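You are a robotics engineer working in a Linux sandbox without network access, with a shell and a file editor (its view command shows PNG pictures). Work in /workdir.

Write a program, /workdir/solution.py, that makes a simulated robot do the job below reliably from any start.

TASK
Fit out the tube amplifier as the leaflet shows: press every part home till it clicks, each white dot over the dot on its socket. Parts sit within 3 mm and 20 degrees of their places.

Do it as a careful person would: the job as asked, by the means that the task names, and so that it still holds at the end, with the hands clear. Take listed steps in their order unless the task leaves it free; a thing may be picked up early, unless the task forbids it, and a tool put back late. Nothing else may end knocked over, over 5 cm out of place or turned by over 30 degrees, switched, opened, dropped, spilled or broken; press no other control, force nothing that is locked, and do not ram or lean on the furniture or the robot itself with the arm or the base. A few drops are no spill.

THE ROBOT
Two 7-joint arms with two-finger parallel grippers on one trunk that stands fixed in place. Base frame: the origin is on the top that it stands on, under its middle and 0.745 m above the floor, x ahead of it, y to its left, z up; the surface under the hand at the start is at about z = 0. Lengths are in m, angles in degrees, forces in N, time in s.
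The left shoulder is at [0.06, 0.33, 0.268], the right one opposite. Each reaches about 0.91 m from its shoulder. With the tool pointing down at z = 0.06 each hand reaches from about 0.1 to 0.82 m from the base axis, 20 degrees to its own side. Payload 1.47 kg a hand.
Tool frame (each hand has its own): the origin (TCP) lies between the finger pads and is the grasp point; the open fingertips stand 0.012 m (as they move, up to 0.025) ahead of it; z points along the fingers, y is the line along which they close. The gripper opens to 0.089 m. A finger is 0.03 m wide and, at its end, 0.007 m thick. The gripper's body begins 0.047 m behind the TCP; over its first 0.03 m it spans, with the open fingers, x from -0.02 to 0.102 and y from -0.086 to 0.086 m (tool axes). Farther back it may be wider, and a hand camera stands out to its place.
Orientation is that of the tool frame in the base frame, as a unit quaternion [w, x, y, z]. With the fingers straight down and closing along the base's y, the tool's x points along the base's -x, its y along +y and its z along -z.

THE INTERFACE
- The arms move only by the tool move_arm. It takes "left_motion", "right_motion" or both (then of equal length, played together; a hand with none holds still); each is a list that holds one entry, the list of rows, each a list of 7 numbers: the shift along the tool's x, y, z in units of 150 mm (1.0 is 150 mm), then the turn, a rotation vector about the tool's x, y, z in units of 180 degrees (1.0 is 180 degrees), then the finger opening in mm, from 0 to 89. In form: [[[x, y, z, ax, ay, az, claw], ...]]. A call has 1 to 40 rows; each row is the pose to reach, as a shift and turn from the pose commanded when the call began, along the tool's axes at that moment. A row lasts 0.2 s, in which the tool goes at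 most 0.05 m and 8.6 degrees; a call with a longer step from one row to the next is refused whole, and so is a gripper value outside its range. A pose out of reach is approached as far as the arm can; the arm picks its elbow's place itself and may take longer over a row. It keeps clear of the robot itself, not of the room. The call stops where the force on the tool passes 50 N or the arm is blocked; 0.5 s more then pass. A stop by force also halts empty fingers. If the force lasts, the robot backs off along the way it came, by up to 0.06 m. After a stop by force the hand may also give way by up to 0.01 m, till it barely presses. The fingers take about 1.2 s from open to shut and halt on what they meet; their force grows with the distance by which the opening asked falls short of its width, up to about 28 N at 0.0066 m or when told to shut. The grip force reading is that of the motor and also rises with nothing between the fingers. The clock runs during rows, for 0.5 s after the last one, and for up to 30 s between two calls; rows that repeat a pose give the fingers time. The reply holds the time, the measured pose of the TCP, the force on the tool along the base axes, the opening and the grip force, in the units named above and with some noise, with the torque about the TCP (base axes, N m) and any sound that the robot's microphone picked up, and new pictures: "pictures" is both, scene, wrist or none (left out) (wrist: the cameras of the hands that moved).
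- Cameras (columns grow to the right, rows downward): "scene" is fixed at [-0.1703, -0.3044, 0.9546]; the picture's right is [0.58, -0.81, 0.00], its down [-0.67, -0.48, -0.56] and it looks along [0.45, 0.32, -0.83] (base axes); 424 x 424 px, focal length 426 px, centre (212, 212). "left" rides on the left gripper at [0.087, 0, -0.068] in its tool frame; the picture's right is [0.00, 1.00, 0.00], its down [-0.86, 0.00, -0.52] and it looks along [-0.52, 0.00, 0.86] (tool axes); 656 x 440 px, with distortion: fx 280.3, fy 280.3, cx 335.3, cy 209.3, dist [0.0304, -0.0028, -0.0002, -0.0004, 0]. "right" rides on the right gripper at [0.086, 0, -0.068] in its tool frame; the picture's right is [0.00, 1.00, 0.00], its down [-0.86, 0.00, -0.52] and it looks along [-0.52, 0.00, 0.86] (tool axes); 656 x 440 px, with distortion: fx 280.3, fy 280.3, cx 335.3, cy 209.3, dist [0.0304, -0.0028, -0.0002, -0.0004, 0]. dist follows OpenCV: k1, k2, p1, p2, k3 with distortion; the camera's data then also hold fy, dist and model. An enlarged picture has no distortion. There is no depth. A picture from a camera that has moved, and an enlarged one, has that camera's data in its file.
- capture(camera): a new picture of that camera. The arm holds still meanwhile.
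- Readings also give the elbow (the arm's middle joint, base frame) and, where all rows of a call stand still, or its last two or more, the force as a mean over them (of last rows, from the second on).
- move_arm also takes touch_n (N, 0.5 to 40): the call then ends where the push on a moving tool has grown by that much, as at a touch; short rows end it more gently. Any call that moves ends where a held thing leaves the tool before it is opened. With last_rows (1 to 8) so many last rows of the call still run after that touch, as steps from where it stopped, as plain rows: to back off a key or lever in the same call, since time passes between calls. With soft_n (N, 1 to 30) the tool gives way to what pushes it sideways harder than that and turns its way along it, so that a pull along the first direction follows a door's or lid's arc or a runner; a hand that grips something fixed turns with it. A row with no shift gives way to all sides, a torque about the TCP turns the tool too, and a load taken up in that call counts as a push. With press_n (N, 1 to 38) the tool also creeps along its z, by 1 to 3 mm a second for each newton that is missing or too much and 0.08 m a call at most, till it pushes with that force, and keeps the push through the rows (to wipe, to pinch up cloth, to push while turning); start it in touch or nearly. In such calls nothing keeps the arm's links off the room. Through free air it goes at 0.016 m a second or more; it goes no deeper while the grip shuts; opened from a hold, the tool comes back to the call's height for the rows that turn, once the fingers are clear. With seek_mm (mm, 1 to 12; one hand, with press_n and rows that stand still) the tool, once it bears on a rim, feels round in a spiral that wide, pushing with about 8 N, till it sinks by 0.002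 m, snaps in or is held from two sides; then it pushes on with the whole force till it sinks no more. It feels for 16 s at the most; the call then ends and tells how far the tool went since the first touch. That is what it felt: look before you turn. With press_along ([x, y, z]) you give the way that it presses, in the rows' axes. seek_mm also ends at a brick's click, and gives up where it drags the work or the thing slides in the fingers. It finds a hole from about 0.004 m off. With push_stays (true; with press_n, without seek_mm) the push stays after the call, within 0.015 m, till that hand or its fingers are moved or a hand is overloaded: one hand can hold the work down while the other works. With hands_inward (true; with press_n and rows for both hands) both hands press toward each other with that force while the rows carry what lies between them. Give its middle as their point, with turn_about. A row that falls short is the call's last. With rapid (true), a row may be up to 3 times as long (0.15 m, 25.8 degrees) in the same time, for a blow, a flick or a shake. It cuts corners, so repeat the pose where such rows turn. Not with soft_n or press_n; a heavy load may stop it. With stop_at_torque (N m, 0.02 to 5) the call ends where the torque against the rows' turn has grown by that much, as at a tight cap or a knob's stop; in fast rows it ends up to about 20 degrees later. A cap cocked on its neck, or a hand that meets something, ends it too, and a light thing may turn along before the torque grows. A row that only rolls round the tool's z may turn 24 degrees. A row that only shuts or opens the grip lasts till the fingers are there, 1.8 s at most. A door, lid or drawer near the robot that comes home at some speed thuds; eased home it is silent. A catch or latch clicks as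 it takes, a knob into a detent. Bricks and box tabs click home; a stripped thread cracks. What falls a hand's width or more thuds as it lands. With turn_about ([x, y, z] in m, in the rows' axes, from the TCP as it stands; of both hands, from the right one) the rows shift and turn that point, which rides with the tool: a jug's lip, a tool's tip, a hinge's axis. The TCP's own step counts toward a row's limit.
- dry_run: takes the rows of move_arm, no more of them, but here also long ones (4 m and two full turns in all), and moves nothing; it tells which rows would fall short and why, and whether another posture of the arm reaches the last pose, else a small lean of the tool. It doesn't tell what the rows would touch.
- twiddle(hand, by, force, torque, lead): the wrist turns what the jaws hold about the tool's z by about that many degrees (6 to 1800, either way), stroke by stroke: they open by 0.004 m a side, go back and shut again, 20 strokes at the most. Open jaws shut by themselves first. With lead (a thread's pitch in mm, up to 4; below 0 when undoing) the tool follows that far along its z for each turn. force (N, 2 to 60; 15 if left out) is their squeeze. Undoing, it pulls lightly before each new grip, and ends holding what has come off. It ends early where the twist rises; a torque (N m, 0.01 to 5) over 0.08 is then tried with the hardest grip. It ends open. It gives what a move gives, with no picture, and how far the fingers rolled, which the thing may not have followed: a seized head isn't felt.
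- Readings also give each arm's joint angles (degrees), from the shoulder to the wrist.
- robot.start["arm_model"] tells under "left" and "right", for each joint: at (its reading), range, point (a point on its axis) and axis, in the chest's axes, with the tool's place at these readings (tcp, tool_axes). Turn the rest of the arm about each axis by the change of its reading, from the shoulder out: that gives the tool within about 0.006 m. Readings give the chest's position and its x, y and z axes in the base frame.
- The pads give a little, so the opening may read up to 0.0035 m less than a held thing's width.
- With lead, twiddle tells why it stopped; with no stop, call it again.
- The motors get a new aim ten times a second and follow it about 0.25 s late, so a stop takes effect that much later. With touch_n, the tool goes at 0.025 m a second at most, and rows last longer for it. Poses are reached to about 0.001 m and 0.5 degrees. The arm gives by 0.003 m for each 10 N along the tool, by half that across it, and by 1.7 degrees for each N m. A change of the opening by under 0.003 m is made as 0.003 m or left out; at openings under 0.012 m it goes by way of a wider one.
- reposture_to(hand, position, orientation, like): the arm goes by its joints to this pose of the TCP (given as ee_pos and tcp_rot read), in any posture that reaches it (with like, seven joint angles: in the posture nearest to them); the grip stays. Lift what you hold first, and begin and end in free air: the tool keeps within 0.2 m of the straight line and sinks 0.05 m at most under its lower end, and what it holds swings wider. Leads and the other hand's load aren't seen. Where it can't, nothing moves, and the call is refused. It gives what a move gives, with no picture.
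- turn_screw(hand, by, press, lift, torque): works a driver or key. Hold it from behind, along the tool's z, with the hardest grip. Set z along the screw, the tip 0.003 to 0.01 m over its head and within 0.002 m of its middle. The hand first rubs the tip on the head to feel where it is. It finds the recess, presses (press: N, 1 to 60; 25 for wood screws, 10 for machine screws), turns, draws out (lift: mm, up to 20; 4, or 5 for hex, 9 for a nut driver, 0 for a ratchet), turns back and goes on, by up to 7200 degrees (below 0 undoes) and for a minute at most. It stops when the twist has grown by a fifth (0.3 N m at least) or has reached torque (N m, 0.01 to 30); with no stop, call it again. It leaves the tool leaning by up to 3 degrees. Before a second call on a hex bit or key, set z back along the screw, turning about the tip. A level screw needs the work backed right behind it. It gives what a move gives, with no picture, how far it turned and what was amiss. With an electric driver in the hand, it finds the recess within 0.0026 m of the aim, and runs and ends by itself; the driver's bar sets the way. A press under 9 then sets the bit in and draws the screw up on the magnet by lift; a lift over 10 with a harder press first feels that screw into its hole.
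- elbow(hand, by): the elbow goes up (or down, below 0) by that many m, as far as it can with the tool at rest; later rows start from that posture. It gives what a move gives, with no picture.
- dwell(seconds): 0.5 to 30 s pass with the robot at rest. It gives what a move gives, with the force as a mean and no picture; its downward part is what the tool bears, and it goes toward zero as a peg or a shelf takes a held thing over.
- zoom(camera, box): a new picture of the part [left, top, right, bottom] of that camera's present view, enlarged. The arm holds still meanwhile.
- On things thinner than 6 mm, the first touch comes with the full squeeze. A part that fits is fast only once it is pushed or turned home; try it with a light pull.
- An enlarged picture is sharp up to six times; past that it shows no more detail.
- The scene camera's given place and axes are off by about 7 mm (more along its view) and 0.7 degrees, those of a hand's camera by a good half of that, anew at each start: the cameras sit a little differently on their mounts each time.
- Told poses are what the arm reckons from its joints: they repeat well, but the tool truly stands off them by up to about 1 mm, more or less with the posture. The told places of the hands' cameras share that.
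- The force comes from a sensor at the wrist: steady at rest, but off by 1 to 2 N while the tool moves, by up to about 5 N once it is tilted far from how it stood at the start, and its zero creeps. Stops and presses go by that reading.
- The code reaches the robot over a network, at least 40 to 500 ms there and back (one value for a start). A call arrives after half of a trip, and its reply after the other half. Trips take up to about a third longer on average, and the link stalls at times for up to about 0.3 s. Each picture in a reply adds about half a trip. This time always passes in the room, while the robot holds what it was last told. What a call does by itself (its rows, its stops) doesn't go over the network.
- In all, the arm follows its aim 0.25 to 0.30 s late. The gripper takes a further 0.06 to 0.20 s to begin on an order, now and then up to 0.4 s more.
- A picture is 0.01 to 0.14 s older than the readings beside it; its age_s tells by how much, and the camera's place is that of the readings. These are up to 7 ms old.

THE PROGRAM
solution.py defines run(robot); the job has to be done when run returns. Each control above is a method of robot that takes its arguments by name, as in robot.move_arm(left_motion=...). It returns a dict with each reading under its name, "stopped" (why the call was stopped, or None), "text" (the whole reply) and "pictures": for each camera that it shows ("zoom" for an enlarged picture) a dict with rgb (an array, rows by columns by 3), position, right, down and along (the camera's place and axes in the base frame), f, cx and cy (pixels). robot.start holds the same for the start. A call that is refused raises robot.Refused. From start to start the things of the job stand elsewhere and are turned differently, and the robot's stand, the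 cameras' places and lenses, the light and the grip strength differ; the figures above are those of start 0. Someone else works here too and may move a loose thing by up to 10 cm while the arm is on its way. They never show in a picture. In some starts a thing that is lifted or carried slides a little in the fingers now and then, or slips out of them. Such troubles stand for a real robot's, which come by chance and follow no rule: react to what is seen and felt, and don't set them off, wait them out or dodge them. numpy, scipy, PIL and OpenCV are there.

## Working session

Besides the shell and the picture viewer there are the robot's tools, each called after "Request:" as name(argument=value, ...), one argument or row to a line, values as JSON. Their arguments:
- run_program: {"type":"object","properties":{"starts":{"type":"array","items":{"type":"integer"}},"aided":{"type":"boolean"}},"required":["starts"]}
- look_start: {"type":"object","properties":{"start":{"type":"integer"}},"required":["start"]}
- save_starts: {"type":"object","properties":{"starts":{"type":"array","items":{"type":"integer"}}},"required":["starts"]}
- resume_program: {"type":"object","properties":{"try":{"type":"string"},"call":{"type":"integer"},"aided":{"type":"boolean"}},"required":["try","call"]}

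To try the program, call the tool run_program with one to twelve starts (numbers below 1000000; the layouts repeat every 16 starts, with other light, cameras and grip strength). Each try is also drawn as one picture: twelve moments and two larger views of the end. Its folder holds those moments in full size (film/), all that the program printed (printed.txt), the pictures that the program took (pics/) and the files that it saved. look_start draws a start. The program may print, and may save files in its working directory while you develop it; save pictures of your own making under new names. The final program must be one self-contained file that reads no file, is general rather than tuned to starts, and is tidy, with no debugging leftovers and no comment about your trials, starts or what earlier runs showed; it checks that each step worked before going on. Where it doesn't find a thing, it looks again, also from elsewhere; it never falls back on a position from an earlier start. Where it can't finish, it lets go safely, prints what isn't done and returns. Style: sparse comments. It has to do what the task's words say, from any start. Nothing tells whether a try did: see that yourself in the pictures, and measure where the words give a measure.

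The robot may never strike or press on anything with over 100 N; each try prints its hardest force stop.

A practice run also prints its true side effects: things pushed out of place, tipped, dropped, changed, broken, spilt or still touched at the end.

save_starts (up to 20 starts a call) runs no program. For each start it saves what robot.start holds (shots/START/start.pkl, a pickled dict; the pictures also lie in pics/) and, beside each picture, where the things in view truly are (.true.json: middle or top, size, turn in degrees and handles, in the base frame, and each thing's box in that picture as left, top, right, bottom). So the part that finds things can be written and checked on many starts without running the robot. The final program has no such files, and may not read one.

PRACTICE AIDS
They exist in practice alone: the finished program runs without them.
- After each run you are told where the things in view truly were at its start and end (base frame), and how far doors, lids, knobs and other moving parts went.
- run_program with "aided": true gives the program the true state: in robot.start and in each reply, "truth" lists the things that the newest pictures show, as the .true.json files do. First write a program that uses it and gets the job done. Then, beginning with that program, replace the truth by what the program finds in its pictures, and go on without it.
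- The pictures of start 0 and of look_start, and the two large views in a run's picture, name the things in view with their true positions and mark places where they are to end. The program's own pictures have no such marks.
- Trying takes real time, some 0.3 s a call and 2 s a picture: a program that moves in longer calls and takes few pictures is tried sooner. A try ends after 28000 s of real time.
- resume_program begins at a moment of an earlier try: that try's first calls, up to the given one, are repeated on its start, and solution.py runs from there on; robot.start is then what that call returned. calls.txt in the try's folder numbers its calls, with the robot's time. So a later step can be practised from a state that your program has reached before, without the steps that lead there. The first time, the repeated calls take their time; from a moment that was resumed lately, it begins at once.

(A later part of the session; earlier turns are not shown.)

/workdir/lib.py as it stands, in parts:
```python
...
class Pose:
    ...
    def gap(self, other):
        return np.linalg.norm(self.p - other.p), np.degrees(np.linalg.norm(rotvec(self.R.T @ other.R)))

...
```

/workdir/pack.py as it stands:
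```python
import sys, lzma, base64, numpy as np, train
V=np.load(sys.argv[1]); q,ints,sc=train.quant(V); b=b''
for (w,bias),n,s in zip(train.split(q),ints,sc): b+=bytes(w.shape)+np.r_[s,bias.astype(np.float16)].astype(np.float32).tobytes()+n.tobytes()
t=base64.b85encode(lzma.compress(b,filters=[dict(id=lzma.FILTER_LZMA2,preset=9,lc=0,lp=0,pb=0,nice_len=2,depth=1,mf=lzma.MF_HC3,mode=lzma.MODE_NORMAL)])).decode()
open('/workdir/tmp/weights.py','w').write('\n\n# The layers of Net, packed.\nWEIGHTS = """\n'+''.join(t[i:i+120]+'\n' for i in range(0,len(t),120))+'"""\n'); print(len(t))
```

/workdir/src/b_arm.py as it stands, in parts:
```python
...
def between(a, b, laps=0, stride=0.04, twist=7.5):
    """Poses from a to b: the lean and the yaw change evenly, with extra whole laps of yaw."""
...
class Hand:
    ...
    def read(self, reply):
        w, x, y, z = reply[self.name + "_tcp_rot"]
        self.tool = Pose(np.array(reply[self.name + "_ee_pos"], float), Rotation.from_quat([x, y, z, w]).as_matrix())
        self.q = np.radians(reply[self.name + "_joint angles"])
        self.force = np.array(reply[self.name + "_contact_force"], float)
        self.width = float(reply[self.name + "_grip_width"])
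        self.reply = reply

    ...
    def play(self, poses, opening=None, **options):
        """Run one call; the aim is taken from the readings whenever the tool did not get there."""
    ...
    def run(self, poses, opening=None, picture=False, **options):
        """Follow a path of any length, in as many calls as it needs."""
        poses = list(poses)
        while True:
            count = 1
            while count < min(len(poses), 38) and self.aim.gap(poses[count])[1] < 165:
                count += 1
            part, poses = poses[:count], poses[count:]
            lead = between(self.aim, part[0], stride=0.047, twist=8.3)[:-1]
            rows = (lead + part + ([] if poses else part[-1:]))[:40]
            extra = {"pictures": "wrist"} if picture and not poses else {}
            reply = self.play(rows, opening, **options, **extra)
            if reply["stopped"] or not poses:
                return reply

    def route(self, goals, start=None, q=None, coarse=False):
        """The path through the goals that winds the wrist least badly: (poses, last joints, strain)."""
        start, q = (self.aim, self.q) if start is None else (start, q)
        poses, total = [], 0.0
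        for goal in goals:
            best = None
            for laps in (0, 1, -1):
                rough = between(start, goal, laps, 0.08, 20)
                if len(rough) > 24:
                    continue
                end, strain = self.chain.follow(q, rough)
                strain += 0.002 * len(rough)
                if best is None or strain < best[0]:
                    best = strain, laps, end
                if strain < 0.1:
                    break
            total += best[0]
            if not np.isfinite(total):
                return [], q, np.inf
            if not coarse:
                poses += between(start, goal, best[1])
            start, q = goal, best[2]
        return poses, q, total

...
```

```bash
cd /workdir; cat src/g_job.py; cat exp/harness.py exp/m1.py
```

```text
# ---------------------------------------------------------------- the job

class Job:
    def __init__(self, robot):
        self.hands = [Hand(robot, name) for name in ("left", "right")]
        self.bench = Bench(self.hands)
        self.misses = []

    def other(self, hand):
        return self.hands[hand.side > 0]

    def obstacles(self, hand, without=None):
        other = self.other(hand)
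        carried = [Thing(other.held.shapes, other.tool @ other.held.pose)] if other.held else []
        return [t for t in self.bench.things() if t is not without] + [gripper_at(other.tool, other.width)] + carried

    # ---- getting about

    def travel(self, hand, goal, opening=None, picture=False):
        """Up, across and down to the goal, by the lowest way that is clear."""
        points, clutter = body(max(hand.width, opening or 0), hand.held), Clutter(self.obstacles(hand))
        for height, detour in itertools.product((0.16, 0.22, 0.29), (None, 0.34)):
            up, over = (pose.shifted(Z * max(0, height - pose.apply(points)[:, 2].min())) for pose in (hand.aim, goal))
            via = [Pose(np.r_[detour, (up.p + over.p)[1:] / 2], up.R)] if detour else []
            rise, q, _ = hand.route([up])
            across, q, strain = hand.route(via + [over], up, q)
            fall, _, _ = hand.route([goal], over, q)
            wanted = max(0.004, 0.7 * clutter.clearance(points, [up, over], 0.03))
            if rise and across and fall and clutter.clearance(points, across, 0.03) > wanted:
                moved = [pose for pose in rise[:-1] + across + fall if pose.gap(hand.aim) > (1e-6, 0)]
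                return hand.follow(moved or [goal], opening, picture)
        raise Setback(f"the {hand.name} hand has no clear way to its goal")

    def park(self, hand):
        spot = np.array([0.28, 0.54 * hand.side, 0.29])
        if np.linalg.norm(hand.tool.p - spot) > 0.01:
            options = [(hand.aim.gap(pose)[1] / 180, pose)
                       for pose in (Pose(spot, pointing_down(hand.side * yaw)) for yaw in (-45, 0, 45, 90, 135))]
            pose = cheapest(options, lambda pose: hand.route([pose], coarse=True)[2])[1]
            self.travel(hand, pose or options[2][1])

    # ---- looking

    def survey(self):
        """Look over the whole table with both hands, and true up their cameras on what is seen."""
        views = []
        for hand in self.hands:
            self.park(self.other(hand))
            for x, y, side in ((0.30, 0.64, 60), (0.50, 0.58, 20), (0.50, 0.36, 0), (0.44, 0.14, 0), (0.36, -0.04, -45),
                               (0.25, 0.0, -90), (0.25, 0.18, -80), (0.28, 0.38, -30), (0.22, 0.54, 60)):
                eye = np.array([x, y * hand.side, 0.35]) + np.random.uniform(-0.015, 0.015, 3)
                views.append(self.travel(hand, hand.camera_at(eye, eye - Z, side * hand.side), OPEN, True))
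        self.bench.fixtures = find_fixtures(views)
        self.true_up(self.bench.fixtures, views, (16, 10, 6, 4))
        self.bench.loose = self.bench.parts_in(views)
        self.true_up(self.bench.fixtures + self.bench.loose, views, (5, 3, 3))

    def true_up(self, things, views, reaches):
        trims = fit(things, views, reaches, slack=(0.006, 0.012))
        for hand in self.hands:
            hand.trim = hand.trim @ trims.get(hand.name, Pose())

    def look(self, hand, part, bearing=None):
        """A picture of the part from the handiest side that is free; given a bearing, from well aside of that."""
        clutter, target, options = Clutter(self.obstacles(hand, part)), part.middle, []
        for way, side in itertools.product(range(0, 360, 30), (0, 45, -45, 90, -90)):
            eye = target * [1, 1, 0] + 0.09 * level(way) + Z * max(0.245, target[2] + 0.21)
            pose = hand.camera_at(eye, target, way + side)
            cost = abs(side) / 150 + hand.aim.gap(pose)[1] / 200 + abs(abs(part.pose.axis @ level(way)) - 0.7) / 2
            options.append((cost + (0 if bearing is None else abs(abs(wrap(way - bearing)) - 100) / 40), (way, eye, pose)))

        def surcharge(option):
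            _, eye, pose = option
            sights = np.linspace([target, *part.ends], eye, 30)[2:15]
            hidden = np.mean(clutter.distances(sights.reshape(-1, 3), 0.005).reshape(-1, 3).min(0) < 0.002)
            cost = 2 * hidden + tightness(clutter.clearance(body(OPEN), [pose], 0.04) - 0.015, 0.025)
            return cost + self.strain(hand, [pose]) if cost < np.inf else cost

        choice = cheapest(options, surcharge)[1]
        if not choice:
            raise Setback(f"the {hand.name} hand cannot look at the {part.kind.name}")
        return self.travel(hand, choice[2], OPEN, True), choice[0]

    def strain(self, hand, goals):
        """The cost of reaching these poses; close to the arm's own pedestal the robot is asked as well."""
        cramped = np.linalg.norm((goals[-1].p - hand.shoulder)[:2]) < 0.22
        poses, _, strain = hand.route(goals, coarse=not cramped)
        return strain if not poses or hand.passes(poses) else np.inf

    def recheck_fixtures(self, views):
        fit(self.bench.fixtures, views, (7, 4, 3))
        if any(thing.support < 0.4 and thing.seen > 120 for thing in self.bench.fixtures[:3]):
            raise Moved("the chassis or a board is not where it was")

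    # ---- taking up and laying down

    def fetch(self, kind):
        """Take up the handiest loose part of that kind."""
        def missed(point, radius):
            return sum(np.linalg.norm(tool.p - point) < radius for _, tool in self.misses)

        parts = [part for part in self.bench.loose if part.kind is kind]
        if not parts:
            raise Moved(f"no loose {kind.name} is in sight")
        others = self.bench.things()
        part = min(parts, key=lambda p: best_grip(p, [t for t in others if t is not p])[0] + 4 * missed(p.middle, 0.07))
        hand = self.hands[int(part.middle[1] < self.bench.chassis.pose.p[1] / 2)]
        if missed(part.middle, 0.07) % 3 == 2 and abs(part.middle[1]) < 0.3:
            hand = self.other(hand)
        self.misses.append((hand, Pose(part.middle)))
        self.park(self.other(hand))
        first, bearing = self.look(hand, part)
        views = [first, self.look(hand, part, bearing)[0]]
        self.recheck_fixtures(views)
        self.bench.update(views, part.middle)
        there = [p for p in self.bench.loose if p.kind is kind and np.linalg.norm(p.middle - part.middle) < 0.04]
        if not there:
            raise Setback(f"the {kind.name} is not where it was")
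        self.take(hand, min(there, key=lambda p: np.linalg.norm(p.middle - part.middle)), views)
        self.misses = [miss for miss in self.misses if np.linalg.norm(miss[1].p - part.middle) > 0.07]
        return hand

    def take(self, hand, part, views):
        def reach(poses):
            failed = sum(np.exp(-(tool.gap(poses[0])[0] / 0.008) ** 2 - (tool.gap(poses[0])[1] / 12) ** 2)
                         for _, tool in self.misses)
            return 3 * failed + hand.aim.gap(poses[0])[1] / 900 + self.strain(hand, [poses[-1], poses[0]])

        grip = best_grip(part, self.obstacles(hand, part), reach)[1]
        if not grip:
            raise Setback(f"there is no room to grip the {part.kind.name}")
        before = part.pose
        self.misses.append((hand, before @ grip.tool))
        last = self.travel(hand, (before @ grip.tool).advanced(-0.055), grip.opening, True)
        check = Thing(part.shapes, before)
        fit([check], [last], (8, 4))
        if check.support < 0.5 or np.linalg.norm(last.project(check.middle) - last.project(part.middle)) > 7:
            raise Setback(f"the {part.kind.name} has moved")
        self.refine(part, views + [last])
        goal = (part.pose if part.kind.waists else before.shifted(part.middle - before.apply(Z * part.kind.length / 2))) @ grip.tool
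        if not hand.feel(goal.advanced(-0.008), 5, 0.005) and hand.feel(goal, 4):
            hand.go(hand.aim.advanced(-0.001))
        if hand.tool.gap(goal)[0] > 0.0045:
            raise Setback(f"the fingers met something beside the {part.kind.name}")
        self.shut(hand, grip, part.kind, part.pose)
        self.bench.loose.remove(part)
        hand.feel(hand.aim.shifted(Z * 0.022), 15, 0.005)
        self.check_hold(hand)

    def refine(self, part, views):
        fit([part], views, (4, 3))

    def shut(self, hand, grip, kind, where):
        """Shut the fingers on a part; they centre it between them."""
        hand.jaws(0)
        if abs(hand.width + 0.0005 - grip.width) > 0.0045:
            hand.jaws(grip.opening)
            raise Setback(f"the fingers did not close on the {kind.name} as they should")
        held = hand.tool.inverse() @ where
        if abs(held.axis[1]) < 0.5:
            held = Pose(held.p * [1, 0, 1], rodrigues(swing(held.axis, held.axis * [1, 0, 1])) @ held.R)
        hand.held, hand.grip, hand.sight = Thing([kind], held), replace(grip, width=hand.width), None

    def check_hold(self, hand):
        if hand.width < 0.5 * hand.grip.width:
            name, hand.held = hand.held.kind.name, None
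            raise Moved(f"the {name} slipped out of the fingers")

    def set_down(self, hand):
        """Put what the hand holds on a free spot: level if it is long, else as upright as the fingers allow."""
        held, points, floor = hand.held, body(hand.width, hand.held), self.bench.floors()
        wanted = 90 if held.kind.waists and hand.grip.use != CROWN else 0
        lean = min((turn(Y, a) for a in range(-40, 41, 2)),
                   key=lambda R: abs(angle(DOWN @ R @ held.pose.axis, Z) - wanted) + 0.1 * angle(R[2], Z))
        patch = np.array(list(itertools.product(np.linspace(-1, 1, 9), np.linspace(-1, 1, 7), [0])))
        patch *= [0.006 + held.kind.length / 2, 0.022 + held.kind.radius, 0] if wanted else [0.03, 0.03, 0]
        clutter, options = Clutter(self.obstacles(hand)), []
        for yaw in range(0, 360, 45):
            R = pointing_down(yaw) @ lean
            offset = np.r_[(R @ held.middle)[:2], (points @ R[2]).min()]
            cost = hand.aim.gap(Pose(hand.aim.p, R))[1] / 600
            options += [(cost + 3 * np.hypot(x - hand.aim.p[0], y - hand.aim.p[1]), (np.array([x, y, 0]), R, offset))
                        for x in np.arange(0.24, 0.5, 0.02) for y in np.arange(-0.5, 0.6, 0.02)]

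        def goal_for(spot, R, offset):
            height = floor(spot + patch @ turn(Z, heading(R @ held.pose.axis)).T)
            return None if height is None else Pose(spot + Z * height - offset, R)

        def surcharge(option):
            goal = goal_for(*option)
            if not goal or clutter.clearance(body(hand.width + 0.016), [goal.shifted(Z * 0.008)]) < 0.005:
                return np.inf
            return self.strain(hand, [goal])

        choice = cheapest(options, surcharge)[1]
        if not choice:
            raise Setback(f"there is no free spot for the {held.kind.name}")
        goal = goal_for(*choice)
        self.travel(hand, goal.shifted(Z * 0.025))
        self.check_hold(hand)
        if not hand.feel(goal.shifted(Z * 0.008), 4, 0.005):
            hand.feel(goal.shifted(-Z * 0.003), 2.5, 0.0015)
        self.bench.loose.append(Thing(held.shapes, hand.tool @ held.pose))
        self.let_go(hand, 0.016, hand.aim.shifted(Z * 0.04))

    def let_go(self, hand, play, away):
        hand.jaws(hand.width + play)
        hand.held = None
        hand.run(between(hand.aim, away, stride=0.015))

    # ---- between the hands

    def meeting_places(self, hand):
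        """Part poses in the air, top toward the other hand and +x toward this one, with their costs."""
        for x, y, turned, tilt in itertools.product((0.32, 0.38), (0.06, 0.0), (0, 20, -20), (45, 35, 55)):
            toward = level(90 * hand.side + turned)
            cos, sin = level(tilt)[:2]
            yield (abs(turned) / 80 + abs(tilt - 45) / 50 + 2 * (x - 0.32) + 2 * (0.06 - y),
                   Pose(np.array([x, y * hand.side, 0.235]), frame(cos * Z - sin * toward, toward)))

    def pass_over(self, giver):
        """The other hand takes the part by its crown."""
        taker, held = self.other(giver), giver.held
        held.pose = held.pose.rolled(heading(-held.pose.R[2]))
        giving, clutter = held.pose.inverse(), Clutter(self.bench.things())
        options = [(cost + more, (grip, place)) for (cost, grip), (more, place)
                   in itertools.product(crown_beside(held.kind, giving, giver.width), self.meeting_places(giver))]

        def surcharge(option):
            grip, place = option
            poses = [place @ giving], [(place @ grip.tool).advanced(-0.07), place @ grip.tool]
            return (tightness(clutter.clearance(body(0.05), sum(poses, []), 0.03) - 0.015, 0.015)
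                    + self.strain(giver, poses[0]) + self.strain(taker, poses[1]))

        choice = cheapest(options, surcharge)[1]
        if not choice:
            return self.set_down(giver)
        grip, place = choice
        self.park(taker) if taker.tool.p[1] * taker.side < 0.2 else None
        views = [self.travel(giver, place @ giving, picture=True)]
        self.check_hold(giver)
        goal = place @ grip.tool
        views.append(self.travel(taker, goal.advanced(-0.07), grip.opening, True))
        self.confirm(giver, [view.within(giver.tool) for view in views])
        if taker.feel(goal, 6, 0.005):
            taker.go(goal.advanced(-0.07))
            raise Setback(f"the {taker.name} hand touched the {held.kind.name} too soon")
        self.shut(taker, grip, held.kind, place)
        self.let_go(giver, 0.02, giver.aim.shifted(place.R[:, 0] * 0.07))
        return self.inspect(taker, place)

    def confirm(self, hand, views):
        """Check that a part still sits in the fingers as it was taken."""
        seen = Thing(hand.held.shapes, hand.held.pose)
        fit([seen], views, (16, 10, 6, 4))
        settle(seen, views)
        if seen.support > 0.5 and np.linalg.norm(seen.ends - hand.held.ends, axis=1).max() > 0.005:
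            hand.held = seen
            raise Setback(f"the {seen.kind.name} sits askew in the fingers")

    def inspect(self, hand, place=None):
        """Roll the part before the other camera, to learn just how it sits in the fingers and where its dot is."""
        viewer, held = self.other(hand), hand.held
        watching = Pose(np.array([0.085, 0, 0.022]), frame(-X, -Z))
        if place is None:
            options = [(cost + hand.aim.gap(pose)[1] / 400, (place, pose)) for cost, place in self.meeting_places(viewer)
                       for pose in (place.rolled(roll) @ held.pose.inverse() for roll in range(0, 360, 60))]
            choice = cheapest(options, lambda o: self.strain(hand, [o[1]]) + self.strain(viewer, [o[0] @ watching]))[1]
            if not choice:
                raise Setback(f"the {held.kind.name} cannot be shown to the other hand")
            place = choice[0]
            self.travel(hand, choice[1])
        self.travel(viewer, place @ watching, OPEN)
        views, way = [], 1 if hand.q[6] < 0 else -1
        for wrist in way * np.arange(-150, 151, 60):
            hand.spin(wrist - np.degrees(hand.q[6]))
            self.check_hold(hand)
            views.append(viewer.capture().within(hand.tool))
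        self.measure(hand, views)

    def measure(self, hand, views):
        held = hand.held
        fit([held], views, (14, 8, 5, 3, 3), slack=(0.002, 0.004))
        if held.support < 0.5:
            raise Setback(f"the {held.kind.name} does not show clearly in the fingers")
        if held.kind.dot:
            bearing, clarity = find_dot(held, views)
            if clarity < 15:
                raise Setback(f"the dot of the {held.kind.name} does not show")
            held.pose = held.pose.rolled(bearing)
        hand.sight = self.foot_in(hand, hand.capture())

    def foot_in(self, hand, view):
        """Where the hand's own camera sees the foot of what it holds."""
        seen, view = Thing(hand.held.shapes, hand.held.pose), view.within(hand.tool)
        fit([seen], [view], (8, 5, 3))
        return view.project(seen.pose.p)

    # ---- pressing home

    def press_home(self, hand, seat):
        kind, held = seat.kind, hand.held
        self.park(self.other(hand))
        covered = [t for t in self.bench.fitted() if np.linalg.norm((t.pose.p - self.bench.home(seat).p)[:2]) < 0.01]
        clutter, rise = Clutter(self.obstacles(hand)), Z * (kind.rim - kind.home)

        def goal_for(yaw):
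            return self.bench.home(seat).rolled(yaw) @ held.pose.inverse()

        def surcharge(yaw):
            goal = goal_for(yaw)
            room = clutter.clearance(body(hand.width + 0.008), [goal.shifted(Z * up) for up in np.arange(0.002, 0.1, 0.012)])
            cost = tightness(room, 0.006)
            return cost + self.strain(hand, [goal.shifted(Z * 0.12), goal]) if cost < np.inf else cost

        yaws = ([(abs(yaw) / 8, yaw) for yaw in (0, 4, -4, 8, -8)] if kind.dot
                else [(hand.aim.gap(goal_for(yaw))[1] / 900, yaw) for yaw in range(0, 360, 15)])
        yaw = cheapest(yaws, surcharge)[1]
        if yaw is None:
            raise Setback(f"the {hand.name} hand cannot bring the {kind.name} over its place")
        view = self.travel(hand, goal_for(yaw).shifted(rise + Z * 0.025), picture=True)
        self.check_hold(hand)
        self.hover_check(hand, view)
        self.push(hand, seat, goal_for(yaw))

    def hover_check(self, hand, view):
        fit([self.bench.chassis], [view], (10, 6, 3, 3))
        if self.bench.chassis.support < 0.4:
            raise Moved("the chassis is not where it was")
        if np.linalg.norm(self.foot_in(hand, view) - hand.sight) > 3:
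            hand.sight = None
            raise Setback(f"the {hand.held.kind.name} has slid in the fingers")

    def push(self, hand, seat, goal):
        pass

    # ---- the whole

    def fit_part(self, seat):
        hand = next((hand for hand in self.hands if hand.held), None) or self.fetch(seat.kind)
        if hand.grip.use == SHIFT:
            self.set_down(hand)
        elif hand.grip.use == WAIST:
            self.pass_over(hand)
        elif hand.sight is None:
            self.inspect(hand)
        else:
            self.press_home(hand, seat)
import pickle, time, os, traceback
np.set_printoptions(precision=1,suppress=True,linewidth=170)
START=int(os.getcwd().split('start')[-1].split('_')[0]) if 'start' in os.getcwd() else 0
NAMES=['rectifier','power','capacitor','radio','shield','knob','jewel']
def labels(k):
    out=[]
    for l in pickle.load(open(f'/workdir/tmp/lab{k}.pkl','rb')):
        kind=KINDS[l['kind']]; ax=np.sin(np.radians(l['tilt']))*level(l['az'])+np.cos(np.radians(l['tilt']))*Z
        out.append(Thing([kind],along(np.array(l['c'])-ax*kind.length/2,ax)))
    return out
class Spy:
    def __init__(s,robot): s.r=robot; s.start=robot.start; s.Refused=robot.Refused; s.n=0; s.truth=robot.start.get('truth',[]); s.t=0; s.job=None
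    def __getattr__(s,name):
        def call(**k):
            r=getattr(s.r,name)(**k); s.n+=1; s.t=r.get('time_s',s.t); s.truth=r.get('truth',s.truth)
            h=re.search('heard:.*',r['text'])
            if h: log('   ',h.group(0))
            if r.get('stopped') and 'as much as was asked' not in r['stopped']: log('   STOPPED',r['stopped'][:200])
            return r
        return call
SPY=None; LOG=open('log.txt','w'); PICS=open('views.pkl','wb')
def log(*a): print(f'[{SPY.n} {SPY.t:.0f}s]',*a,file=LOG,flush=True)
def true_of(kind,point):
    c=[t for t in SPY.truth if NAMES[kind.label-8] in t['name']]
    return min(c,key=lambda t:np.linalg.norm(point-t['centre'])) if c else None
def versus(tag,kind,pose):
    m=pose.apply(Z*kind.length/2); t=true_of(kind,m)
    if t: log('   ',tag,'true-est',(t['centre']-m)*1000,'tilt',t['tilt'],round(angle(pose.axis,Z)),'yaw',t['yaw'],round(wrap(heading(pose.R[:,0])+90)))
    return t
def tup(P): return (P.p.copy(),P.R.copy())
_view=Hand.view
def view(self,picture):
    v=_view(self,picture); J=SPY.job; import inspect as I
    stack=[f.function for f in I.stack(0)]
    v.rec=dict(jpg=cv2.imencode('.jpg',v.rgb,[1,96,cv2.IMWRITE_JPEG_SAMPLING_FACTOR,cv2.IMWRITE_JPEG_SAMPLING_FACTOR_444])[1],hand=v.hand,f=v.f,centre=v.centre,size=v.size,opening=v.opening,
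        told=tup(v.told),tool=tup(v.tool),pose=tup(v.pose),stack=stack,n=SPY.n,truth=SPY.truth,hands=[(tup(h.tool),h.width,h.held and (h.held.kind.label,tup(h.held.pose))) for h in J.hands],
        fixtures=[([CHASSIS,TUBE_BOARD,SMALL_BOARD,LEAFLET].index(t.shapes),tup(t.pose)) for t in J.bench.fixtures],loose=[(t.kind.label,tup(t.pose)) for t in J.bench.loose],done=[s.done for s in J.bench.seats])
    pickle.dump(v.rec,PICS); PICS.flush(); return v
Hand.view=view
def traced(name):
    f=getattr(Job,name)
    def g(self,*a,**k):
        log(name,*[x.name if isinstance(x,(Hand,Kind)) else (x.kind.name,x.at) if isinstance(x,Seat) else (x.middle*1000).round() if isinstance(x,Thing) else '' for x in a]); return f(self,*a,**k)
    setattr(Job,name,g)
for n in ('survey','fetch','take','set_down','pass_over','inspect','press_home'): traced(n)
_shut=Job.shut
def shut(self,hand,grip,kind,where):
    log('    grip',grip.use,f'cost {grip.cost:.1f} lean {angle(hand.tool.axis,-Z):.0f} w {grip.width*1000:.1f} open {grip.opening*1000:.0f} F',hand.force); versus('before',kind,where)
    try: _shut(self,hand,grip,kind,where)
    finally: log(f'    width {hand.width*1000:.1f} force',hand.reply[hand.name+'_grip_force'],hand.force)
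Job.shut=shut
class Dev(Job):
    def confirm(self,hand,views):
        seen=Thing(hand.held.shapes,hand.held.pose); fit([seen],views,(16,10,6,4)); log('    confirm',(seen.ends-hand.held.ends).ravel()*1000,round(seen.support,2),round(sense(seen,views),2)); versus('pred',seen.kind,hand.tool@hand.held.pose)
    def measure(self,hand,views):
        held=hand.held; seen=Thing(held.shapes,held.pose); fit([seen],views,(14,8,5,3,3),slack=(.002,.004))
        log('    measure',(seen.ends-held.ends).ravel()*1000,round(seen.support,2),seen.matched); versus('pred',held.kind,hand.tool@held.pose); versus('seen',held.kind,hand.tool@seen.pose)
        if held.kind.dot:
            b,c=find_dot(seen,views); log('    dot',round(b),round(c)); held.pose=held.pose.rolled(b)
        hand.sight=0
    def hover_check(self,hand,view):
        c=Thing(CHASSIS,self.bench.chassis.pose); fit([c],[view],(10,6,3,3)); log('    chassis',(c.pose.p-self.bench.chassis.pose.p)*1000,round(c.support,2),c.seen)
    def refine(self,part,views):
        c=Thing(part.shapes,part.pose); fit([c],views,(6,4,3)); log('    refine',(c.ends-part.ends).ravel()*1000,round(c.support,2))
    def recheck_fixtures(self,views): pass
    def push(self,hand,seat,goal):
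        kind=seat.kind; P=hand.tool@hand.held.pose; t=versus('hover',kind,P); off=(t['centre']-P.apply(Z*kind.length/2))
        if np.linalg.norm(off)>.008: off*=0
        goal=goal.shifted(-off)
        if kind.dot:
            e=wrap(t['yaw']-heading(self.bench.chassis.pose.R[:,0]))
            if abs(e)>12: log('    DOT WRONG',e); goal=Pose(goal.p,turn(Z,-e)@goal.R); self.travel(hand,goal.shifted(Z*.04))
        i=[s for s in self.bench.seats if s.kind is kind].index(seat); d=[[0,2,3,1.2],[1,4,2.5,3.5]][START%2][i]
        for dd in (d,0):
            g=goal.shifted(level(40)*dd/1000); hand.go(g.shifted(Z*(kind.rim-kind.home+.003))); out=[]; snap=False
            if kind is SHIELD: hand.feel(g.shifted(Z*.016),4,.004); out.append(f'feel to {(hand.tool.p[2]-g.p[2]+kind.home)*1000:.1f}')
            z=hand.aim.p[2]-g.p[2]
            for k in range(40):
                z-=.0012; hand.aim=hand.aim; r=hand.play([g.shifted(Z*z)]*2); hand.aim=g.shifted(Z*z)
                out.append(f'{(hand.tool.p[2]-g.p[2]+kind.home)*1000:.1f}:{hand.force[2]:.0f}/{np.hypot(*hand.force[:2]):.0f}')
                if hand.heard('snap|click'): snap=True; break
                if hand.force[2]>(12 if dd and hand.tool.p[2]-g.p[2]>.0055 else 33) or r['stopped'] or z<-.022: break
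            log('    offset',dd,'snap',snap,' '.join(out))
            if snap or not dd: break
            hand.go(g.shifted(Z*(kind.rim-kind.home+.003)))
        hand.go(hand.aim.shifted(Z*(hand.tool.p[2]-hand.aim.p[2]))) if False else None
        hand.jaws(hand.width+.008); hand.held=None; hand.run(between(hand.aim,hand.aim.shifted(Z*.09),stride=.015)); hand.capture()
        versus('home',kind,self.bench.home(seat)); seat.done=True
def run(robot):
    global SPY
    SPY=Spy(robot); J=SPY.job=Dev(SPY)
    try:
        J.survey(); lab=labels(START%16); ch=[t for t in robot.start['truth'] if t['name'].endswith('chassis')][0]
        log('found',len(J.bench.loose),'chassis err',(J.bench.chassis.pose.p[:2]-ch['centre'][:2])*1000,heading(J.bench.chassis.pose.R[:,0])-ch['yaw'],[h.trim.p*1000 for h in J.hands])
        J.bench.loose=lab; J.bench.update=lambda views,spot:None
        for seat in J.bench.seats:
            for k in range(10):
                try: J.fit_part(seat)
                except Setback as s:
                    log('SETBACK',s)
                    for h in J.hands: h.run(between(h.aim,h.aim.advanced(-.03)))
                if seat.done: break
            else: break
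    except Exception: log(traceback.format_exc())
    print('cpu',time.process_time(),'t',SPY.t,sum(s.done for s in J.bench.seats))
```

```bash
cd /workdir; cut -c1-220 runs/017_start1/log.txt | tail -40; cat build.py
```

```text
[0 0s] survey
[22 69s] found 17 chassis err [-0.8  0.4] 0.46795583525285167 [array([-0.5,  2.8,  2.8]), array([2. , 3.8, 1.1])]
[22 69s] fetch rectifier tube
[25 82s] take left [295. 356.  29.] 
[26 88s]     refine [-1.9 -0.5 -0.3 -1.1 -0.4  1.7] 0.89
[28 92s]     grip waist cost 0.5 lean 3 w 31.3 open 47 F [-0.3 -0.4  0.2]
[28 92s]     before true-est [0. 0. 0.] tilt 87 87 yaw 11.0 178
[29 94s]     width 32.4 force 27.8 [-0.6 -0.4  0.1]
[30 96s] pass_over left
[30 96s] Traceback (most recent call last):
  File "solution.py", line 1574, in run
    try: J.fit_part(seat)
         ~~~~~~~~~~^^^^^^
  File "solution.py", line 1468, in fit_part
    self.pass_over(hand)
    ~~~~~~~~~~~~~~^^^^^^
  File "solution.py", line 1517, in g
    log(name,*[x.name if isinstance(x,(Hand,Kind)) else (x.kind.name,x.at) if isinstance(x,Seat) else (x.middle*1000).round() if isinstance(x,Thing) else '' for x in a]); return f(self,*a,**k)
                                                                                                                                                                                  ~^^^^^^^^^^^^^
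  File "solution.py", line 1364, in pass_over
    views = [self.travel(giver, place @ giving, picture=True)]
             ~~~~~~~~~~~^^^^^^^^^^^^^^^^^^^^^^^^^^^^^^^^^^^^^
  File "solution.py", line 1155, in travel
    return hand.follow(moved or [goal], opening, picture)
           ~~~~~~~~~~~^^^^^^^^^^^^^^^^^^^^^^^^^^^^^^^^^^^
  File "solution.py", line 300, in follow
    reply = self.run(poses, opening, picture)
  File "solution.py", line 271, in run
    reply = self.play(rows, opening, **options, **extra)
  File "solution.py", line 252, in play
    reply = self.robot.move_arm(**{self.name + "_motion": [self.rows(poses, opening)]}, **options)
  File "solution.py", line 1489, in call
    r=getattr(s.r,name)(**k); s.n+=1; s.t=r.get('time_s',s.t); s.truth=r.get('truth',s.truth)
           ~~~~~~~~~~~~^^
Refused: row 4 steps farther than a row can; nothing moved

import sys, glob
s=''.join(open(f).read() for f in sorted(glob.glob('/workdir/src/*.py'))); w=open('/workdir/tmp/weights.py').read()
open('/workdir/lib.py','w').write(s+w)
args=sys.argv[1:]
if args!=['lib']:
    for a in args: s+='\n\n'+open(a).read()
    open('/workdir/solution.py','w').write(s+w)
```

```bash
cd /workdir; python3 - <<'E'
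import re
p='src/b_arm.py'; s=open(p).read()
old=s[s.index("        poses = list(poses)\n        while True:"):s.index("    def route(")]
new='''        poses = [pose for a, b in zip([self.aim] + poses, poses) for pose in between(a, b, stride=0.047, twist=8.3)]
        while True:
            count = 1
            while count < min(len(poses), 36) and self.aim.gap(poses[count])[1] < 165:
                count += 1
            part, poses = poses[:count], poses[count:]
            rows = between(self.aim, part[0], stride=0.049, twist=8.5) + part[1:] + ([] if poses else part[-1:])
            extra = {"pictures": "wrist"} if picture and not poses else {}
            reply = self.play(rows[:40], opening, **options, **extra)
            if reply["stopped"] or not poses:
                return reply

'''
s=s.replace(old,new); open(p,'w').write(s)
p='src/g_job.py'; s=open(p).read()
s=s.replace("rise[:-1] + across + fall if pose","rise + across + fall if pose"); open(p,'w').write(s)
E
export OMP_NUM_THREADS=1; python3 pack.py tmp/net4.npy; python3 build.py exp/harness.py exp/m1.py; tail -1 tmp/train4.log
```

```text
85150
27500 [0.4133 0.0956 0.0589 0.0713] 2459
```

Request:
run_program(
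  starts=[0,1],
  aided=true,
)

```text
start 0: the program ran to its end; ended at 1099 s after 587 calls; force stops 0; side effects: ta small3 is still touched; picture: runs/018_start0/film.png
truly, at the start (base frame, m): tube amplifier chassis middle [0.297, 0.159, 0.059], turned 177.0 degrees; black power tube middle [0.42, 0.554, 0.06], turned -82.0 degrees; black power tube middle [0.37, 0.578, 0.024], turned 15.0 degrees; black power tube middle [0.42, 0.422, 0.06], turned -60.0 degrees; black power tube middle [0.263, 0.341, 0.026], turned -132.0 degrees; brown rectifier tube middle [0.266, 0.47, 0.029], turned 137.0 degrees; blue capacitor middle [0.276, 0.557, 0.026], turned 54.0 degrees; blue capacitor middle [0.36, 0.291, 0.016], turned -73.0 degrees; small radio tube middle [0.347, -0.285, 0.02], turned -171.0 degrees; tube shield middle [0.331, -0.05, 0.024], turned -7.0 degrees; small radio tube middle [0.367, -0.119, 0.021], turned 121.0 degrees; tube shield middle [0.464, -0.132, 0.024], turned 8.0 degrees; small radio tube middle [0.285, -0.13, 0.021], turned 150.0 degrees; tube shield middle [0.572, -0.269, 0.014], turned 2.0 degrees; amplifier knob middle [0.22, -0.156, 0.019], turned -129.0 degrees; amplifier knob middle [0.271, -0.028, 0.019], turned -24.0 degrees
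truly, at the end (base frame, m): tube amplifier chassis middle [0.297, 0.16, 0.059], turned 177.0 degrees; black power tube middle [0.241, 0.155, 0.094], turned 176.0 degrees; black power tube middle [0.189, 0.158, 0.094], turned 177.0 degrees; black power tube middle [0.353, 0.148, 0.094], turned 167.0 degrees; black power tube middle [0.404, 0.145, 0.094], turned 178.0 degrees; brown rectifier tube middle [0.297, 0.152, 0.099], turned -175.0 degrees; blue capacitor middle [0.19, 0.211, 0.082], turned 178.0 degrees; blue capacitor middle [0.41, 0.197, 0.082], turned -180.0 degrees; small radio tube middle [0.3, 0.199, 0.077], turned -139.0 degrees; tube shield middle [0.331, -0.05, 0.024], turned -7.0 degrees; small radio tube middle [0.367, -0.119, 0.021], turned 121.0 degrees; tube shield middle [0.464, -0.132, 0.024], turned 8.0 degrees; small radio tube middle [0.249, 0.198, 0.285], turned -17.0 degrees; tube shield middle [0.572, -0.269, 0.014], turned 2.0 degrees; amplifier knob middle [0.22, -0.156, 0.019], turned -129.0 degrees; amplifier knob middle [0.271, -0.028, 0.019], turned -24.0 degrees
cpu 32.192348303 t 1098.6 8

start 1: the program ran to its end; ended at 239 s after 134 calls; force stops 0; side effects: ta power2 is still touched; picture: runs/018_start1/film.png
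truly, at the start (base frame, m): tube amplifier chassis middle [0.282, 0.137, 0.059], turned -91.0 degrees; black power tube middle [0.577, 0.525, 0.016], turned -179.0 degrees; black power tube middle [0.42, 0.488, 0.06], turned -115.0 degrees; black power tube middle [0.417, 0.38, 0.037], turned 90.0 degrees; black power tube middle [0.501, 0.392, 0.017], turned -23.0 degrees; brown rectifier tube middle [0.295, 0.356, 0.029], turned 11.0 degrees; blue capacitor middle [0.335, 0.535, 0.048], turned -68.0 degrees; blue capacitor middle [0.289, 0.521, 0.026], turned 20.0 degrees; small radio tube middle [0.306, -0.19, 0.021], turned -176.0 degrees; tube shield middle [0.569, -0.201, 0.014], turned 179.0 degrees; small radio tube middle [0.459, -0.003, 0.011], turned -1.0 degrees; tube shield middle [0.347, -0.109, 0.024], turned -55.0 degrees; small radio tube middle [0.39, -0.118, 0.021], turned 180.0 degrees; tube shield middle [0.344, -0.26, 0.024], turned -56.0 degrees; amplifier knob middle [0.227, -0.135, 0.019], turned -179.0 degrees; amplifier knob middle [0.276, -0.126, 0.019], turned 169.0 degrees
truly, at the end (base frame, m): tube amplifier chassis middle [0.282, 0.137, 0.059], turned -91.0 degrees; black power tube middle [0.577, 0.525, 0.016], turned -179.0 degrees; black power tube middle [0.294, 0.134, 0.432], turned -44.0 degrees; black power tube middle [0.417, 0.38, 0.037], turned 90.0 degrees; black power tube middle [0.501, 0.392, 0.017], turned -23.0 degrees; brown rectifier tube middle [0.29, 0.137, 0.099], turned -87.0 degrees; blue capacitor middle [0.335, 0.535, 0.048], turned -68.0 degrees; blue capacitor middle [0.289, 0.521, 0.026], turned 20.0 degrees; small radio tube middle [0.306, -0.19, 0.021], turned -176.0 degrees; tube shield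 middle [0.569, -0.201, 0.014], turned 179.0 degrees; small radio tube middle [0.459, -0.003, 0.011], turned -1.0 degrees; tube shield middle [0.347, -0.109, 0.024], turned -55.0 degrees; small radio tube middle [0.39, -0.118, 0.021], turned 180.0 degrees; tube shield middle [0.344, -0.26, 0.024], turned -56.0 degrees; amplifier knob middle [0.227, -0.135, 0.019], turned -179.0 degrees; amplifier knob middle [0.276, -0.126, 0.019], turned 169.0 degrees
cpu 12.849222227 t 239.2 1
```

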